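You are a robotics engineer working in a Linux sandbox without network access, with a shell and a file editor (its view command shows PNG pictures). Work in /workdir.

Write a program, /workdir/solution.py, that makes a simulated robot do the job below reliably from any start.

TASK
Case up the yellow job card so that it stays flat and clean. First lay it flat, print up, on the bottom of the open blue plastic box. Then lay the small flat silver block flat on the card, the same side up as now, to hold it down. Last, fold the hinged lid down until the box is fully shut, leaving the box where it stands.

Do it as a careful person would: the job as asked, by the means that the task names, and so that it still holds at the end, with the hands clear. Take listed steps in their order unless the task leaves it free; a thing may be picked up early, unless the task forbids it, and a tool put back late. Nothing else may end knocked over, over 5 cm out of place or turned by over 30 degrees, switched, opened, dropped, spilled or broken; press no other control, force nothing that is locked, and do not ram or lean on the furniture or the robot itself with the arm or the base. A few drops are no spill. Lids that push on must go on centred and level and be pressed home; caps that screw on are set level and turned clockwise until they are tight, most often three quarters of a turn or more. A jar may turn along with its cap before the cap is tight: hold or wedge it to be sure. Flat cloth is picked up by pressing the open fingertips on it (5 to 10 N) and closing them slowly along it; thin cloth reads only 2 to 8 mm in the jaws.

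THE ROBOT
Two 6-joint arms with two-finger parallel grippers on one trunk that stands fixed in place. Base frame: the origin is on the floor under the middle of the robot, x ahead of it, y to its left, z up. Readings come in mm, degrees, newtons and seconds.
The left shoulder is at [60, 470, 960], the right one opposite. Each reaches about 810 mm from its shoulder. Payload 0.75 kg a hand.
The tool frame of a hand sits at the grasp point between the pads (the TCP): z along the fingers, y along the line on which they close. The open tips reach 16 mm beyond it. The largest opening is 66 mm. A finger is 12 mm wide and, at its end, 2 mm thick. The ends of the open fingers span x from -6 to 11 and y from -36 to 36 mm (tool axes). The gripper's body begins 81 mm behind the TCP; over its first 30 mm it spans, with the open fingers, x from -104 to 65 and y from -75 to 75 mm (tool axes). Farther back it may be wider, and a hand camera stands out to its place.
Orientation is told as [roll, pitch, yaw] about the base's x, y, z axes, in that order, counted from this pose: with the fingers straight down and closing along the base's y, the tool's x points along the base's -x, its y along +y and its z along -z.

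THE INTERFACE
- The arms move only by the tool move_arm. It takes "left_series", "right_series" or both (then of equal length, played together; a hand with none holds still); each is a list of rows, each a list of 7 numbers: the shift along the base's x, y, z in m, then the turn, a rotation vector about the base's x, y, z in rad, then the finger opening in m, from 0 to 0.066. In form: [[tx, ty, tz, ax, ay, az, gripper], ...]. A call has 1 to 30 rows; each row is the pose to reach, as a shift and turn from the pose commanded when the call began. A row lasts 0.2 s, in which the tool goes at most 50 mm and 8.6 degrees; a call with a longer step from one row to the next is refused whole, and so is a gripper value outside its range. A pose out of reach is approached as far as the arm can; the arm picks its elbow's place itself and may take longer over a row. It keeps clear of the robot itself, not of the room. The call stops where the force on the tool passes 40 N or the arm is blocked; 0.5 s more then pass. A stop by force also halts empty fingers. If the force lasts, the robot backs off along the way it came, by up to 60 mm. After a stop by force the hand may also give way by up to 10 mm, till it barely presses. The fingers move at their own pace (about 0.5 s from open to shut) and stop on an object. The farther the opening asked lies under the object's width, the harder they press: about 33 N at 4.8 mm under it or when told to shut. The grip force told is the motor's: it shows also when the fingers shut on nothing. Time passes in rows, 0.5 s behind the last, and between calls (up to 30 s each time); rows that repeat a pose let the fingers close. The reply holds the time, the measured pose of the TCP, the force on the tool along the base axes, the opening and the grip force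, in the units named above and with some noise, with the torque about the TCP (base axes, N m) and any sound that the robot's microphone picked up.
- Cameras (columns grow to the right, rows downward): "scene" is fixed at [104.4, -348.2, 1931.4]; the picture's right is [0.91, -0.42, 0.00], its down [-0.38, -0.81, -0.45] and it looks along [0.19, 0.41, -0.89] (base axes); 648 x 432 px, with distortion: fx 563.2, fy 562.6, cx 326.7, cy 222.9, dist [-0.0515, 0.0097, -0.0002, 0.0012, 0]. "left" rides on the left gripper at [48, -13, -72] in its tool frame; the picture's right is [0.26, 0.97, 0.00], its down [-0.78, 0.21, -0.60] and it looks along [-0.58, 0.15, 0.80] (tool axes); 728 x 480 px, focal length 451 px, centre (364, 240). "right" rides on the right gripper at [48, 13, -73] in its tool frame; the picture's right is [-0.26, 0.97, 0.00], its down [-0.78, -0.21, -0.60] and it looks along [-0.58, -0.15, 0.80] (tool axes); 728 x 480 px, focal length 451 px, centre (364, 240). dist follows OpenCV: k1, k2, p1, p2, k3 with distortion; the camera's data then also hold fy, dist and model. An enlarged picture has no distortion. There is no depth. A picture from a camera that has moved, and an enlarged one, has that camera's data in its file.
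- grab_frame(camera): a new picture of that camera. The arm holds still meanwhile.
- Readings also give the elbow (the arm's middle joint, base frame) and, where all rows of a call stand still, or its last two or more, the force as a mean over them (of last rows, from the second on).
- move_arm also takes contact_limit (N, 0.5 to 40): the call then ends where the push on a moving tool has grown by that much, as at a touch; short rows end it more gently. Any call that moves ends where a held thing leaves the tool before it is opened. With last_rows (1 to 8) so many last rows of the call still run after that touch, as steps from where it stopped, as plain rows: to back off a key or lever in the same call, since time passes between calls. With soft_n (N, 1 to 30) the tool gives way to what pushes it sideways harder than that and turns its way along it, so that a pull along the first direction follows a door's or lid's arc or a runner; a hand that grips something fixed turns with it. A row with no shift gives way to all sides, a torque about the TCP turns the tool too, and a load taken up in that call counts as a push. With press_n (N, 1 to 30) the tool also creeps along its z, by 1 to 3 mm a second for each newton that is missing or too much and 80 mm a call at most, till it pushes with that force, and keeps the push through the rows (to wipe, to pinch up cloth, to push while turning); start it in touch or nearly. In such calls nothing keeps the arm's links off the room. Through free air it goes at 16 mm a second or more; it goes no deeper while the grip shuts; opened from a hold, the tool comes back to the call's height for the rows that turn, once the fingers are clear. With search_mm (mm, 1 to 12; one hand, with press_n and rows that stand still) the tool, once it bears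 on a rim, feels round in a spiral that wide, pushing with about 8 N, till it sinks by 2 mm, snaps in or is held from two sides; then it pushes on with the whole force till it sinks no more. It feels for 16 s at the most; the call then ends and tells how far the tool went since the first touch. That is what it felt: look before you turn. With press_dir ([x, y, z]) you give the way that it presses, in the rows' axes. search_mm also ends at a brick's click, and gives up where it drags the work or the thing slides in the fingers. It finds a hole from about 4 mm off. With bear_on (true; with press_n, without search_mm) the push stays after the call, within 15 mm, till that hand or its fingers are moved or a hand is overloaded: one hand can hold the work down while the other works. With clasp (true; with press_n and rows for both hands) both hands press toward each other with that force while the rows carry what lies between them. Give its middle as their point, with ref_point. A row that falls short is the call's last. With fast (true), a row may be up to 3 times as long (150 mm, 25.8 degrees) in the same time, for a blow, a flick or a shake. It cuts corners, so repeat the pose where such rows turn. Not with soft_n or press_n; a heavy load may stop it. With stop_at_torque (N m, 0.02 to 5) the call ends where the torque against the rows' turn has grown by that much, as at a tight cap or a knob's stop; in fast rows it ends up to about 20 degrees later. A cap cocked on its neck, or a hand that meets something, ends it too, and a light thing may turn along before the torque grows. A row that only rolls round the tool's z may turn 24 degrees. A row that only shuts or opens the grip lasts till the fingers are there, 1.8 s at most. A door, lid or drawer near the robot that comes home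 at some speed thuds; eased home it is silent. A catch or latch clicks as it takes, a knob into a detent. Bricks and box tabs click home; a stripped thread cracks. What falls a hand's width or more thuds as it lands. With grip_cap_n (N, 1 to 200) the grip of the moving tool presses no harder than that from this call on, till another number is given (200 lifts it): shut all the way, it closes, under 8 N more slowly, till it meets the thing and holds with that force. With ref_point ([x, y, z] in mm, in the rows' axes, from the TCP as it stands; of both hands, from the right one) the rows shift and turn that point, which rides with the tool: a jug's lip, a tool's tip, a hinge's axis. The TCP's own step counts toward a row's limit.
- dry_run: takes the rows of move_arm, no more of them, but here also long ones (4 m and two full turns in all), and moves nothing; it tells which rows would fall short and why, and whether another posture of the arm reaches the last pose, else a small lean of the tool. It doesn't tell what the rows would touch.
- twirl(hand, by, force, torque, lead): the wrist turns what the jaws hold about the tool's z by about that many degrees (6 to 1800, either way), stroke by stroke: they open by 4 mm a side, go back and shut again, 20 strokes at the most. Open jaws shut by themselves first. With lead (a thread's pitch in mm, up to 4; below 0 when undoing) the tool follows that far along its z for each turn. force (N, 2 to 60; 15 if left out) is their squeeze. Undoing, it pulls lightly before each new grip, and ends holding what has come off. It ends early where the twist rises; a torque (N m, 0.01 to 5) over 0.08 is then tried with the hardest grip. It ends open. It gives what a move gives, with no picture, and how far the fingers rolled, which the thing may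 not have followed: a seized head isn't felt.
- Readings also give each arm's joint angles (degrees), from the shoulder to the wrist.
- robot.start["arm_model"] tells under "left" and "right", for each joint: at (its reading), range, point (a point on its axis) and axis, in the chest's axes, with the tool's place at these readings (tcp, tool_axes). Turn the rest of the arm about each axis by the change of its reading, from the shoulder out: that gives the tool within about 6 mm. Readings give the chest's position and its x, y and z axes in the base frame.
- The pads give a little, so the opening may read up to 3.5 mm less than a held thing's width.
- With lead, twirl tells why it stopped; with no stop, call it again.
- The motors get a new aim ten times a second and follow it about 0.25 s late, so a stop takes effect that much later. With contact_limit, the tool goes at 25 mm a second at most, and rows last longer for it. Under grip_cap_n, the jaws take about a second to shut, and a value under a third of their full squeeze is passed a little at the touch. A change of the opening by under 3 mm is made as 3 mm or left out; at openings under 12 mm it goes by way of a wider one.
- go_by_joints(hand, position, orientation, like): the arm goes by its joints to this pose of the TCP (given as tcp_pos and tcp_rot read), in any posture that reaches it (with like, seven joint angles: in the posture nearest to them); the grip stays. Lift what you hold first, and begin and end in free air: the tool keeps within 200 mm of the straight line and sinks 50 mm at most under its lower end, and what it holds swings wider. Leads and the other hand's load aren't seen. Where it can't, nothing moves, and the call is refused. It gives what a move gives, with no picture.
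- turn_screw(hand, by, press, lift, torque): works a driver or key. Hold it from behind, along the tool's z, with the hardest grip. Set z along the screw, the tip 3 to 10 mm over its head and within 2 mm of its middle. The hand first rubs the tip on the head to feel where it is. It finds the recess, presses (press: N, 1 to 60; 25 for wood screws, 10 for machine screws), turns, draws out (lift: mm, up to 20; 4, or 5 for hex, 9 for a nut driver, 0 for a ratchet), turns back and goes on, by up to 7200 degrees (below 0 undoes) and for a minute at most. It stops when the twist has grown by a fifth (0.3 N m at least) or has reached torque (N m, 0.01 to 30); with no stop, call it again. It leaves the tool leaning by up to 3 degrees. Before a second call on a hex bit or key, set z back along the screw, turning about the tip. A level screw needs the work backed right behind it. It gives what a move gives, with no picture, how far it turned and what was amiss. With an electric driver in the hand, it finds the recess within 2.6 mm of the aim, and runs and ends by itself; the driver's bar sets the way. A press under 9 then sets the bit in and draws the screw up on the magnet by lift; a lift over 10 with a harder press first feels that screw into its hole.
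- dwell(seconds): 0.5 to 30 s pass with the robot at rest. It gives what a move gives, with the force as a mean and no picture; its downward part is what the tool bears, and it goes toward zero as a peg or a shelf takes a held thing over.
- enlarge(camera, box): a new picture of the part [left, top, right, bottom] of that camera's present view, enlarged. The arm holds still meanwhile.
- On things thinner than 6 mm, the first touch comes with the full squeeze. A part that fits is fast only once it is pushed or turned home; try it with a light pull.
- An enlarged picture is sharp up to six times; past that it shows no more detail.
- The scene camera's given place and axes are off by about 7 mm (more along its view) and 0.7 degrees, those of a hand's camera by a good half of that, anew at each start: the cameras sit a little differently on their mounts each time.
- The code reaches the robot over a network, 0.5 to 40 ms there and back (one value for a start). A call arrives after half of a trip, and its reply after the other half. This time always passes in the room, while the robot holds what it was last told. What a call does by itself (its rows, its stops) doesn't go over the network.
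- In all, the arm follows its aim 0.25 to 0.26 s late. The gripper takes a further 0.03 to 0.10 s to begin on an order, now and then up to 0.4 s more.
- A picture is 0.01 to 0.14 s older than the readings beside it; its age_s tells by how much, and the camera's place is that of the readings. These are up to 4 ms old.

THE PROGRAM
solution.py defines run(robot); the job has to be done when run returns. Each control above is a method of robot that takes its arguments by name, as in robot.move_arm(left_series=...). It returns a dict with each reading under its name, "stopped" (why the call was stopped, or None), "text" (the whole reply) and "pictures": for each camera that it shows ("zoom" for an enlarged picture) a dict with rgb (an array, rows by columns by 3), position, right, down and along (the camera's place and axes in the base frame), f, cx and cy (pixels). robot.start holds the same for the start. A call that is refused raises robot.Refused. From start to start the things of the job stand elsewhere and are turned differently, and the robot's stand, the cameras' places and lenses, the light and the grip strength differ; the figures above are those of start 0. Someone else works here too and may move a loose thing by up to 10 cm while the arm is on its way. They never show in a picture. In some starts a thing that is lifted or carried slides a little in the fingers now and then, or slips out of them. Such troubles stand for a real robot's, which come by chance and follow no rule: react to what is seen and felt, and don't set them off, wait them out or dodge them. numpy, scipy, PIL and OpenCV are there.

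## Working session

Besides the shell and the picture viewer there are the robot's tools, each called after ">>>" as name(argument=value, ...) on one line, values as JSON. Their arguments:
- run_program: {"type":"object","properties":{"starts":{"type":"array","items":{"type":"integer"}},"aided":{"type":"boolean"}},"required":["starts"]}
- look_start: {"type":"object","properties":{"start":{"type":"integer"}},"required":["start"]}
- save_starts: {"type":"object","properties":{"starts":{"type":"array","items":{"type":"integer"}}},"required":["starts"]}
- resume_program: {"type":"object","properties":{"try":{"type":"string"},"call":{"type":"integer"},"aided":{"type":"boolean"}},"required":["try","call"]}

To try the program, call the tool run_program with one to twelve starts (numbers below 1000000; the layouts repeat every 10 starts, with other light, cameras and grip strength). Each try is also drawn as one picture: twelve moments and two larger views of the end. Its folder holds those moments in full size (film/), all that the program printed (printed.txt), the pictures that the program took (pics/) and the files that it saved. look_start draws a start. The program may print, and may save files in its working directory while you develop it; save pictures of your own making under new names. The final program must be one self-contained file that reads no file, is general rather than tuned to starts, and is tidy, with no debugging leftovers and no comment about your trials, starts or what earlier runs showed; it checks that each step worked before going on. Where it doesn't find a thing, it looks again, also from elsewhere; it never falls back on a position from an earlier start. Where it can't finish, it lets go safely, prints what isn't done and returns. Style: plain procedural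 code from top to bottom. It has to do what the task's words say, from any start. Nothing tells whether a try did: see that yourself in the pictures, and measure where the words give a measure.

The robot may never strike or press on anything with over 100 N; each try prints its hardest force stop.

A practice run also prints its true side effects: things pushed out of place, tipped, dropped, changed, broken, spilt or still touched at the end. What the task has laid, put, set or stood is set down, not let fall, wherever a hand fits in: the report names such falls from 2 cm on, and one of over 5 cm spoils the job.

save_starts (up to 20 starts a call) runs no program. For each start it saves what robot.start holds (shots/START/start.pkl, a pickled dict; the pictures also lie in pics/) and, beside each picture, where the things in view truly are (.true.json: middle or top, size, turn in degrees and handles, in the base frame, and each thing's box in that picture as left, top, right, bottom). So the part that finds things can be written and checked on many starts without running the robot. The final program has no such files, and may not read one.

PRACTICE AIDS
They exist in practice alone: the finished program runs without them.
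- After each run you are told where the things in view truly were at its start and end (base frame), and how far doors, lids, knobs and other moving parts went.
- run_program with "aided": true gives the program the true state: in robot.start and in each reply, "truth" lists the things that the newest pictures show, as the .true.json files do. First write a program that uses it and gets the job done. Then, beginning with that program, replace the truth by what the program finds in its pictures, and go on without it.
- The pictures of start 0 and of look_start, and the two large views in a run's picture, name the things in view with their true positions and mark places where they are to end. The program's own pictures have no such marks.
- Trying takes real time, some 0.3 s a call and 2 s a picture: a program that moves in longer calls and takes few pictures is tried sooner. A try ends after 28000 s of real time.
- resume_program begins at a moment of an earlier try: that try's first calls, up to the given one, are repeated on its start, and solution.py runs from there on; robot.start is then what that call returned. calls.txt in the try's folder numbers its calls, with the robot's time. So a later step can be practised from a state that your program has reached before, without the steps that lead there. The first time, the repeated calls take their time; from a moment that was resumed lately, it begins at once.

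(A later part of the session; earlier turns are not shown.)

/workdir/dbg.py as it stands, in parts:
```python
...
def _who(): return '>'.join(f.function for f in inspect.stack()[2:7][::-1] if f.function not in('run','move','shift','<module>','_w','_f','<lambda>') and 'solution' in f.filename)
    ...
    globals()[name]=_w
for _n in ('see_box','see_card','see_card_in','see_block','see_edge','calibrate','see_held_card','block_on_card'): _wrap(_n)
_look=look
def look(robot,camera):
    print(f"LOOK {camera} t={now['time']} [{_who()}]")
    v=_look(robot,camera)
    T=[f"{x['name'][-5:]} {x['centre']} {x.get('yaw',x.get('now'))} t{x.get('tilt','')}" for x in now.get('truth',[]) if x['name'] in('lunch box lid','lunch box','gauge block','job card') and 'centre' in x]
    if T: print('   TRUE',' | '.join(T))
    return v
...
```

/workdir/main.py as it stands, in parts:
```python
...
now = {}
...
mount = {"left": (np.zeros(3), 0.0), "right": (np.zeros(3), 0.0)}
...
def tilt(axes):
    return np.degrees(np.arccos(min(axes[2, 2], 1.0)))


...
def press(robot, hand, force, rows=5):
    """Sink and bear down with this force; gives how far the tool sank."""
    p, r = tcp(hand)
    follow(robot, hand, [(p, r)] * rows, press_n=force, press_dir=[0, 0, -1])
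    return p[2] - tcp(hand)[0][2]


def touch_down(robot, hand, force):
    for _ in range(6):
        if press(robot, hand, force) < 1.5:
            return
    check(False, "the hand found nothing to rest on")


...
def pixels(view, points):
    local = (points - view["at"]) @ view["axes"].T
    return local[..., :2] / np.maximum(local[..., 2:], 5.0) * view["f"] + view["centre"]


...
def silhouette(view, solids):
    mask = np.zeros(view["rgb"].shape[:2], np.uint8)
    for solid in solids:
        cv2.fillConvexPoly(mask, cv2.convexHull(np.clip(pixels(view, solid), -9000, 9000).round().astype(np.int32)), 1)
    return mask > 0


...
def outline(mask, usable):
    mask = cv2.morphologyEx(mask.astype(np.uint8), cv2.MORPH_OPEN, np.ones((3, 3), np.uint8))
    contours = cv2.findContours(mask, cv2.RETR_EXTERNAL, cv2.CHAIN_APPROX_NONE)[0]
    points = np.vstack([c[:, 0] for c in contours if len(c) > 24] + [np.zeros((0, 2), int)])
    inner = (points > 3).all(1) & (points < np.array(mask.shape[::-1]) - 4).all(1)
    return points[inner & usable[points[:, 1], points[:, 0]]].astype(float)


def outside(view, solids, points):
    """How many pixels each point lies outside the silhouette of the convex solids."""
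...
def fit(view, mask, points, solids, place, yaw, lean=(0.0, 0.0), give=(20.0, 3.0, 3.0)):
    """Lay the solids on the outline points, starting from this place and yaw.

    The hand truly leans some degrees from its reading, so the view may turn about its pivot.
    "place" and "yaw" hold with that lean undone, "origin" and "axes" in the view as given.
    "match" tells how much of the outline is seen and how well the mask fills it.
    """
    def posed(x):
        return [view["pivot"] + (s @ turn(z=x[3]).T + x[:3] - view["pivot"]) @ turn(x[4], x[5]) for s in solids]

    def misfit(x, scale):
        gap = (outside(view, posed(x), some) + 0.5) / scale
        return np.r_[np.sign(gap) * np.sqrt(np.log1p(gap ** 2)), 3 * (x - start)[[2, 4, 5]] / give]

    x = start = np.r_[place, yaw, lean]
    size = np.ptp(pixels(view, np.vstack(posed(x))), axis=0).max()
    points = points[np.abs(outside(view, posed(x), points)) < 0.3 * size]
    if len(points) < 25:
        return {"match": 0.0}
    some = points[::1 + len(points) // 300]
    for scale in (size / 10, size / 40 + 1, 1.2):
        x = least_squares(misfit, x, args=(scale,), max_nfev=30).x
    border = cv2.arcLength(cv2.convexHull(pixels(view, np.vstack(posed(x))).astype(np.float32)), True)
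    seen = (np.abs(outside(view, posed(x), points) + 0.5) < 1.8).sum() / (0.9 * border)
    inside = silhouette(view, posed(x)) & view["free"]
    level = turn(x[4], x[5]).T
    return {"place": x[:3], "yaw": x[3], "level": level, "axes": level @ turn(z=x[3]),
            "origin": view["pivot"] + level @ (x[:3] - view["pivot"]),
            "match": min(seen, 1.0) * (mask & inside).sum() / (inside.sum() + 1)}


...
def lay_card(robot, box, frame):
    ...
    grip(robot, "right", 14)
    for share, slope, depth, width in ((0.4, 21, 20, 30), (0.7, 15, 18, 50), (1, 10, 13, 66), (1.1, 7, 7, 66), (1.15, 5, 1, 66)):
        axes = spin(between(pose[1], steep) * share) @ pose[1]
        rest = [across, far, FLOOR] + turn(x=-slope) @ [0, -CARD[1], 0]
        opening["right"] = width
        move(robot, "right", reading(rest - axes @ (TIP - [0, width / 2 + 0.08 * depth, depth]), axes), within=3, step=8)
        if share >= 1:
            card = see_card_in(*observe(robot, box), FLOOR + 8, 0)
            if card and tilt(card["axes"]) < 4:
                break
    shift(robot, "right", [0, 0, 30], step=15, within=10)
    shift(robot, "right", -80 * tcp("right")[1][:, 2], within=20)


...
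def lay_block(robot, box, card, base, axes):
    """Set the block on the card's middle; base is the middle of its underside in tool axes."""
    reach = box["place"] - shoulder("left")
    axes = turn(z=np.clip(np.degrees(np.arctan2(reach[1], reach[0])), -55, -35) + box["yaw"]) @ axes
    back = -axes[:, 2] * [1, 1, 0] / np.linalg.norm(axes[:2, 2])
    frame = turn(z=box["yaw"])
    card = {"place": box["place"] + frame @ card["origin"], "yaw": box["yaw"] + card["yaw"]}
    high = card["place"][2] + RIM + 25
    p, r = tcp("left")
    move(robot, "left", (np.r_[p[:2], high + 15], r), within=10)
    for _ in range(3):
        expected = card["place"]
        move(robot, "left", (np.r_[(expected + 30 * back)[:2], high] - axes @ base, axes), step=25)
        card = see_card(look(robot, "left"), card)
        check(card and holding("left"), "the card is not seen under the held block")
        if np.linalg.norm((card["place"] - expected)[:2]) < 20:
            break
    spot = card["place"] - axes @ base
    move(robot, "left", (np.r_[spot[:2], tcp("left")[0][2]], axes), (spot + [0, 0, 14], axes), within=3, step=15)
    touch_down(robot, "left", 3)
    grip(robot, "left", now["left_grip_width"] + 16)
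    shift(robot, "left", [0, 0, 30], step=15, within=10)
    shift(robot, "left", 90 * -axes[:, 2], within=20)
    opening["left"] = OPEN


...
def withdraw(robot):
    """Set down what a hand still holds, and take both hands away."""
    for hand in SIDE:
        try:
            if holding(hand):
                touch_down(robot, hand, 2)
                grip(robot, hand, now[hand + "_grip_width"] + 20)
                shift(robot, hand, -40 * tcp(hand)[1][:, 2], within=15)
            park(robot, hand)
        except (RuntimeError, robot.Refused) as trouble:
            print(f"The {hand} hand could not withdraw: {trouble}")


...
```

View /workdir/tmp/a.png

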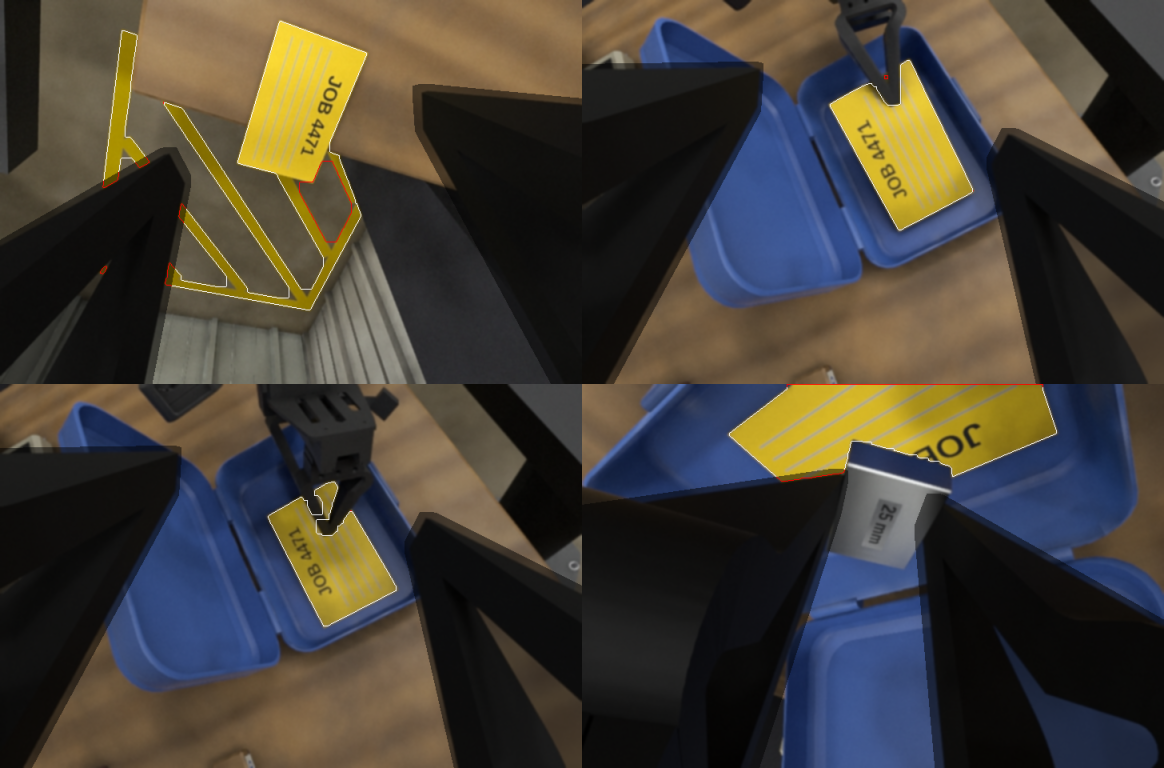

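```bash
cd /workdir && cat > tmp/ed.py <<'E'
s=open('/workdir/main.py').read()
def rep(a,b,n=1):
    global s
    assert s.count(a)==n,(a,s.count(a))
    s=s.replace(a,b)
def save(): open('/workdir/main.py','w').write(s)
E
python3 - <<'E'
exec(open('tmp/ed.py').read())
rep('''    border = cv2.arcLength(cv2.convexHull(pixels(view, np.vstack(posed(x))).astype(np.float32)), True)
    seen = (np.abs(outside(view, posed(x), points) + 0.5) < 1.8).sum() / (0.9 * border)
    inside = silhouette(view, posed(x)) & view["free"]
''','''    shape = silhouette(view, posed(x))
    whole = cv2.arcLength(cv2.convexHull(pixels(view, np.vstack(posed(x))).astype(np.float32)), True)
    visible = len(outline(shape, view["free"])) + 1
    found = min((np.abs(outside(view, posed(x), points) + 0.5) < 1.8).sum() / visible, 1.0)
    filled = (mask & shape & view["free"]).sum() / ((shape & view["free"]).sum() + 1)
''')
rep('''"match": min(seen, 1.0) * (mask & inside).sum() / (inside.sum() + 1)}''','''"match": found * filled * (visible / whole) ** 0.4}''')
rep('''"match" tells how much of the outline is seen and how well the mask fills it.''','''"match" tells how well the outline is met, how well the mask fills it and how much is in sight.''')
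rep('(expected + 30 * back)','(expected + 45 * back)')
rep('''    for _ in range(6):
        if press(robot, hand, force) < 1.5:''','''    for rows in (6, 6, 15, 30, 30, 30, 30):
        if press(robot, hand, force, rows) < 1.5:''')
rep('touch_down(robot, hand, 2)','touch_down(robot, hand, 5)')
rep('''            if card and tilt(card["axes"]) < 4:''','''            if card and tilt(card["axes"]) < 5.5:''')
save()
E
python3 - <<'E'
s=open('/workdir/dbg.py').read()
s=s.replace("        ex=[","        open('fr.txt','a').write(repr([hand,_who(),list(map(float,now[hand+'_joint angles'])),list(map(float,now[hand+'_wrist_force'])),list(map(float,now[hand+'_torque']))])+'\\n')\n        ex=[")
s=s.replace("for _n in ('see_box','see_card','see_card_in','see_block','see_edge','calibrate',","for _n in ('see_box','see_card','see_card_in','see_block','see_edge',")
s=s.replace("    v=_look(robot,camera)\n","    m=mount.get(camera); v=_look(robot,camera)\n    if m is not mount.get(camera): print('   calibrate',(mount[camera][0],np.float32(mount[camera][1])))\n")
open('/workdir/dbg.py','w').write(s)
E
cat main.py dbg.py > solution.py; grep -n "67.3" runs/015_start5/calls.txt
```

```text
60:60 67.3 s move_arm
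61:61 67.3 s grab_frame
```

>>> run_program(starts=[15,0,2], aided=true)

```text
start 15: the program ran to its end; ended at 187 s after 173 calls; force stops 0; side effects: job card tipped; job card is still touched; job card doesn't lie flat; picture: runs/016_start15/film.png
truly, at the start (base frame, mm): job card middle [440.0, -220.0, 901.0], turned -90.0 degrees; lunch box top [460.0, 20.0, 904.0], turned -90.0 degrees; gauge block middle [420.0, 230.0, 904.0], turned 0.0 degrees; lunch box lid middle [572.0, 20.0, 1010.0], turned to 105.0 degrees (shut 0.0, open 105.0); parts carton middle [460.0, 520.0, 935.0], turned -88.0 degrees; lunch box middle [460.0, 20.0, 921.0], turned -90.0 degrees; parts carton middle [460.0, 780.0, 935.0], turned -90.0 degrees
truly, at the end (base frame, mm): job card middle [297.0, -394.0, 1097.0], turned -87.0 degrees; lunch box top [460.0, 20.0, 904.0], turned -90.0 degrees; gauge block middle [420.0, 230.0, 904.0], turned 0.0 degrees; lunch box lid middle [572.0, 20.0, 1010.0], turned to 105.0 degrees (shut 0.0, open 105.0); parts carton middle [460.0, 520.0, 935.0], turned -88.0 degrees; rubber stamp middle [620.0, 200.0, 939.0], turned -90.0 degrees
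truly, parts that move: lunch box lid turns from 0 (shut) to 105 (open) degrees: 105 at the start, 105 to 105 on the way, 105 at the end; stamps drawer slides from 0 (shut) to 368 (open) mm: 0 at the start, 0 to 0 on the way, 0 at the end; job clock mode dial turns from 0 (shut) to 70 (open) degrees: -0 at the start, -0 to -0 on the way, -0 at the end
 1172.4] err [-0.7  1.3  0.8] 0.3 F 22 w 66.0 
 r t=166.7 [put_card>search>park] [ 303.2 -405.3 1151.5] err [3.3 4.9 1.4] 0.5 F 13 w 66.0 
 l t=168.4 [put_card>search] [ 380.8  333.5 1172.7] err [-4.   4.1  0.6] 1.2 F 18 w 66.0 
LOOK left t=168.4 [put_card>search]
   TRUE  card [300.0, -390.0, 1098.0] -87.0 t63 | block [420.0, 230.0, 904.0] 0.0 t0 | x lid [572.0, 20.0, 1010.0] 105.0 t | h box [460.0, 20.0, 921.0] -90.0 t0
   see_card None
 l t=169.1 [put_card>search>park] [ 381.4  332.1 1173.3] err [ 0.6 -1.4  0.6] 0.2 F 20 w 66.0 
 l t=170.8 [put_card>search>park] [ 303.1  404.8 1149.5] err [ 3.2 -5.  -0.6] 1.4 F 14 w 66.0 
 r t=172.8 [put_card>search] [ 380.5 -332.2 1171.3] err [-4.3 -2.4 -0.8] 0.8 F 20 w 66.0 
LOOK right t=172.8 [put_card>search]
   TRUE  card [365.0, -314.0, 1119.0] -43.0 t70 | block [420.0, 230.0, 904.0] 0.0 t0 | x lid [572.0, 20.0, 1010.0] 105.0 t | h box [460.0, 20.0, 921.0] -90.0 t0
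   see_card None
 r t=173.5 [put_card>search>park] [ 380.6 -331.9 1171.4] err [0.1 0.3 0.1] 0.2 F 21 w 66.0 
 r t=175.2 [put_card>search>park] [ 302.2 -406.  1150.5] err [2.3 4.2 0.4] 1.4 F 15 w 66.0 
 l t=177.0 [put_card>search] [ 281.   539.7 1173.7] err [-3.8  0.3  1.6] 1.5 F 15 w 66.0 
LOOK left t=177.0 [put_card>search]
   TRUE  card [298.0, -390.0, 1097.0] -87.0 t63 | block [420.0, 230.0, 904.0] 0.0 t0 | x lid [572.0, 20.0, 1010.0] 105.0 t
   see_card None
 l t=177.7 [put_card>search>park] [ 281.1  540.6 1173.7] err [0.1 0.9 0. ] 0.1 F 15 w 66.0 
 l t=179.4 [put_card>search>park] [ 297.3  413.7 1153.1] err [-2.6  3.9  3. ] 0.4 F 6 w 66.0 
 r t=181.3 [put_card>search] [ 282.1 -541.8 1173.1] err [-2.7 -2.   1. ] 1.5 F 15 w 66.0 
LOOK right t=181.3 [put_card>search]
   TRUE  card [263.0, -530.0, 1121.0] -47.0 t70 | block [420.0, 230.0, 904.0] 0.0 t0 | x lid [572.0, 20.0, 1010.0] 105.0 t
   see_card None
 r t=182.1 [put_card>search>park] [ 282.2 -542.2 1173.3] err [ 0.1 -0.4  0.2] 0.3 F 13 w 66.0 
 r t=183.8 [put_card>search>park] [ 298.6 -411.8 1152.8] err [-1.3 -1.6  2.7] 0.5 F 6 w 66.0 
Trying to lay the card in the box: the card is not to be seen
 l t=184.6 [withdraw>park] [ 297.2  412.7 1153. ] err [0. 0. 0.] 0.0 F 6 w 66.0 
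 l t=185.3 [withdraw>park] [ 300.5  410.4 1150.3] err [0.6 0.6 0.2] 0.2 F 4 w 66.0 
 r t=186.0 [withdraw>park] [ 298.6 -411.  1152.7] err [0. 0. 0.] 0.0 F 5 w 66.0 
 r t=186.7 [withdraw>park] [ 300.6 -410.6 1150.1] err [ 0.7 -0.4  0. ] 0.5 F 8 w 66.0 
Not done: lay the card in the box; lay the block on the card; shut the lid

start 0: the program ran to its end; ended at 139 s after 103 calls; force stops 0; side effects: none; picture: runs/016_start0/film.png
truly, at the start (base frame, mm): job card middle [390.0, -170.0, 901.0], turned -90.0 degrees; lunch box top [410.0, 70.0, 904.0], turned -90.0 degrees; gauge block middle [370.0, 280.0, 904.0], turned 0.0 degrees; lunch box lid middle [522.0, 70.0, 1010.0], turned to 105.0 degrees (shut 0.0, open 105.0); lunch box middle [410.0, 70.0, 921.0], turned -90.0 degrees; rubber stamp middle [570.0, 250.0, 939.0], turned -90.0 degrees
truly, at the end (base frame, mm): job card middle [405.0, -382.0, 901.0], turned -95.0 degrees; lunch box top [410.0, 70.0, 904.0], turned -90.0 degrees; gauge block middle [370.0, 280.0, 904.0], turned 0.0 degrees; lunch box lid middle [522.0, 70.0, 1010.0], turned to 105.0 degrees (shut 0.0, open 105.0); parts carton middle [410.0, 570.0, 935.0], turned -88.0 degrees; rubber stamp middle [570.0, 250.0, 939.0], turned -90.0 degrees; lunch box middle [410.0, 70.0, 921.0], turned -90.0 degrees
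truly, parts that move: lunch box lid turns from 0 (shut) to 105 (open) degrees: 105 at the start, 105 to 105 on the way, 105 at the end; stamps drawer slides from 0 (shut) to 368 (open) mm: 0 at the start, 0 to 0 on the way, 0 at the end; job clock mode dial turns from 0 (shut) to 70 (open) degrees: -0 at the start, -0 to -0 on the way, -0 at the end
rd [405.0, -382.0, 901.0] -95.0 t0 | block [370.0, 280.0, 904.0] 0.0 t0 | x lid [522.0, 70.0, 1010.0] 105.0 t | h box [410.0, 70.0, 921.0] -90.0 t0
   see_card None
 l t=115.2 [put_card>search>park] [ 284.3  359.9 1165.1] err [-0.3 -1.1  0.6] 0.5 F 9 w 66.0 
 l t=117.0 [put_card>search>park] [ 299.3  408.6 1153.4] err [-0.7 -1.4  3.4] 1.3 F 16 w 66.0 
 r t=118.7 [put_card>search] [ 283.5 -361.8 1170.2] err [-1.4 -2.2  1.9] 1.0 F 8 w 66.0 
LOOK right t=118.7 [put_card>search]
   TRUE  card [405.0, -382.0, 901.0] -95.0 t0 | block [370.0, 280.0, 904.0] 0.0 t0 | x lid [522.0, 70.0, 1010.0] 105.0 t | h box [410.0, 70.0, 921.0] -90.0 t0
   see_card [ 408.2 -425.8  900.8] yaw -3.8 lean [-3.9 -0.1] m 0.80 
 r t=119.6 [put_card>search>park] [ 283.  -361.3 1170.2] err [-0.5  0.5  0. ] 0.3 F 10 w 66.0 
 r t=121.3 [put_card>search>park] [ 300.7 -406.4 1152.2] err [0.7 3.6 2.2] 1.2 F 15 w 66.0 
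 r t=123.7 [put_card>slide_to_edge] [ 347.5 -381.4 1135.1] err [-6.1 -3.7  0.5] 1.7 F 14 w 66.0 
LOOK right t=123.7 [put_card>slide_to_edge]
   TRUE  card [405.0, -382.0, 901.0] -95.0 t0 | block [370.0, 280.0, 904.0] 0.0 t0 | x lid [522.0, 70.0, 1010.0] 105.0 t | h box [410.0, 70.0, 921.0] -90.0 t0
   see_card [ 408.7 -414.7  894.8] yaw -5.1 lean [-5.2  2. ] m 0.59 
   see_edge (array([ 408.7, -432.9,  894.8]), np.float64(-0.3955011847927911))
 l t=126.5 [put_card>oversee] [ 420.6  181.1 1154.5] err [-4.3  5.3 -1.7] 2.1 F 18 w 66.0 
LOOK left t=126.5 [put_card>oversee>observe]
   TRUE  card [405.0, -382.0, 901.0] -95.0 t0 | block [370.0, 280.0, 904.0] 0.0 t0 | x lid [522.0, 70.0, 1010.0] 105.0 t | h box [410.0, 70.0, 921.0] -90.0 t0
   see_box [414.4  66.5 895.1] yaw 1.7 lean [1.  2.1] m 0.59 105.0
 r t=130.7 [put_card>take_card] [ 394.8 -525.8  955.3] err [1.1 3.9 0.5] 1.5 F 14 w 66.0 
LOOK right t=130.7 [put_card>take_card]
   TRUE  card [405.0, -382.0, 901.0] -95.0 t0 | block [370.0, 280.0, 904.0] 0.0 t0 | x lid [522.0, 70.0, 1010.0] 105.0 t | h box [410.0, 70.0, 921.0] -90.0 t0
   see_card None
Trying to lay the card in the box: the card is no longer at the edge
 l t=131.6 [withdraw>park] [ 420.7  180.  1154.5] err [0. 0. 0.] 0.0 F 19 w 66.0 
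 l t=134.1 [withdraw>park] [ 305.1  404.9 1151.2] err [ 5.1 -5.1  1.2] 2.1 F 16 w 66.0 
 r t=135.7 [withdraw>park] [ 400.3 -529.7 1107.9] err [  5.4  -3.6 -12.1] 1.9 F 8 w 66.0 
 r t=139.0 [withdraw>park] [ 300.8 -408.9 1157. ] err [0.8 1.1 7. ] 3.3 F 10 w 66.0 
Not done: lay the card in the box; lay the block on the card; shut the lid

start 2: the program ran to its end; ended at 164 s after 146 calls; force stops 0; side effects: none; picture: runs/016_start2/film.png
truly, at the start (base frame, mm): job card middle [390.0, -270.0, 901.0], turned -90.0 degrees; lunch box top [410.0, -30.0, 904.0], turned -90.0 degrees; gauge block middle [370.0, 180.0, 904.0], turned 0.0 degrees; lunch box lid middle [522.0, -30.0, 1010.0], turned to 105.0 degrees (shut 0.0, open 105.0); parts carton middle [410.0, 470.0, 935.0], turned -88.0 degrees; lunch box middle [410.0, -30.0, 921.0], turned -90.0 degrees; parts carton middle [410.0, 730.0, 935.0], turned -90.0 degrees
truly, at the end (base frame, mm): lunch box lid middle [409.0, -29.0, 967.0], turned to -0.0 degrees (shut 0.0, open 105.0); parts carton middle [410.0, 470.0, 935.0], turned -88.0 degrees; rubber stamp middle [570.0, 150.0, 939.0], turned -90.0 degrees
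truly, parts that move: lunch box lid turns from 0 (shut) to 105 (open) degrees: 105 at the start, -0 to 105 on the way, -0 at the end; stamps drawer slides from 0 (shut) to 368 (open) mm: 0 at the start, 0 to 0 on the way, 0 at the end; job clock mode dial turns from 0 (shut) to 70 (open) degrees: -0 at the start, -0 to -0 on the way, -0 at the end; job clock punch button slides from 0 (shut) to 5 (open) mm: -0 at the start, -0 to -0 on the way, -0 at the end
1001.9] err [-1.   0.2  0.6] 0.6 F 18 w 66.1 
 r t=134.8 [shut_lid>lower_lid] [ 406.  -163.  1008.4] err [-0.3  2.6  2.5] 0.8 F 16 w 66.1 
 r t=135.9 [shut_lid>lower_lid] [ 403.7 -184.5 1072.5] err [-2.3 -1.5 -5.9] 0.9 F 9 w 66.1 
LOOK left t=135.9 [shut_lid>observe]
   TRUE  card [411.0, -8.0, 905.0] -89.0 t0 | block [414.0, -13.0, 911.0] -54.0 t0 | x lid [409.0, -29.0, 970.0] 2.6 t | h box [410.0, -29.0, 921.0] -90.0 t0
   see_box [421.1 -29.8 907.9] yaw 0.5 lean [-0.1  2.5] m 0.77 0
 r t=139.5 [shut_lid>press_lid] [ 382.7  -41.  1063.5] err [-2.5 -4.5 11.8] 2.5 F 21 w 66.1 
 r t=140.2 [shut_lid>press_lid] [ 385.4  -35.  1058.5] err [0.2 1.5 6.8] 1.0 F 8 w 66.1 
 r t=141.0 [shut_lid>press_lid] [ 385.   -35.9 1052.4] err [-0.2  0.6  0.7] 0.2 F 9 w 66.1 
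 r t=142.7 [shut_lid>press_lid>grip] [ 384.9  -35.8 1049.9] err [-0.1  0.1 -2.5] 0.4 F 9 w 0.0 
 r t=143.8 [shut_lid>press_lid] [ 385.1  -36.2 1014.9] err [-0.1  0.3  3.2] 0.4 F 8 w 0.0 
 r t=144.6 [shut_lid>press_lid] [ 387.4  -37.4 1010. ] err [ 2.2 -0.9 -1.7] 0.5 F 8 w 0.0 
 r t=146.3 [shut_lid>press_lid>touch_down>press] [388.4 -36.  998. ] err [  1.    1.4 -12. ] 0.7 F 19 w 0.0 4
 r t=148.0 [shut_lid>press_lid>touch_down>press] [388.7 -35.4 997.7] err [ 0.3  0.6 -0.3] 0.3 F 19 w 0.0 4
 r t=149.6 [shut_lid>press_lid>press] [388.8 -35.3 997.7] err [0.1 0.1 0. ] 0.1 F 19 w 0.0 8
 r t=151.1 [shut_lid>press_lid>press] [388.4 -35.4 996.6] err [-0.4 -0.1 -1.1] 0.3 F 18 w 0.0 12
 r t=152.6 [shut_lid>press_lid>press] [388.7 -34.6 995. ] err [ 0.3  0.8 -1.6] 0.9 F 22 w 0.0 16 heard: click
 r t=154.2 [shut_lid>press_lid>press] [389.8 -33.6 994.9] err [ 1.1  1.  -0.1] 0.9 F 27 w 0.0 20
 r t=155.3 [shut_lid>press_lid] [ 385.9  -38.3 1022. ] err [ -3.9  -4.7 -42.9] 4.6 F 13 w 0.0 
 r t=156.2 [shut_lid>press_lid] [ 391.8  -29.8 1054. ] err [  2.    3.8 -10.9] 1.7 F 9 w 0.0 
 r t=157.2 [shut_lid>park] [ 391.   -31.9 1139. ] err [-0.8 -2.1 19. ] 2.6 F 25 w 0.0 
 r t=160.1 [shut_lid>park] [ 305.7 -407.7 1155.1] err [5.7 2.4 5.1] 0.6 F 15 w 65.7 
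LOOK left t=160.1 [shut_lid>observe]
   TRUE  card [412.0, -7.0, 905.0] -89.0 t0 | block [415.0, -12.0, 911.0] -54.0 t0 | x lid [409.0, -29.0, 967.0] -0.0 t | h box [411.0, -29.0, 921.0] -89.0 t0
   see_box [413.3 -31.6 902.2] yaw 1.1 lean [0.3 0.3] m 0.77 0
 l t=161.1 [shut_lid>park] [ 326.9  136.3 1200.1] err [0. 0. 0.] 0.0 F 16 w 66.1 
 l t=163.6 [shut_lid>park] [ 298.5  410.1 1156.6] err [-1.5  0.2  6.6] 3.1 F 16 w 66.1 
Done: the card lies under the block in the shut box.
```

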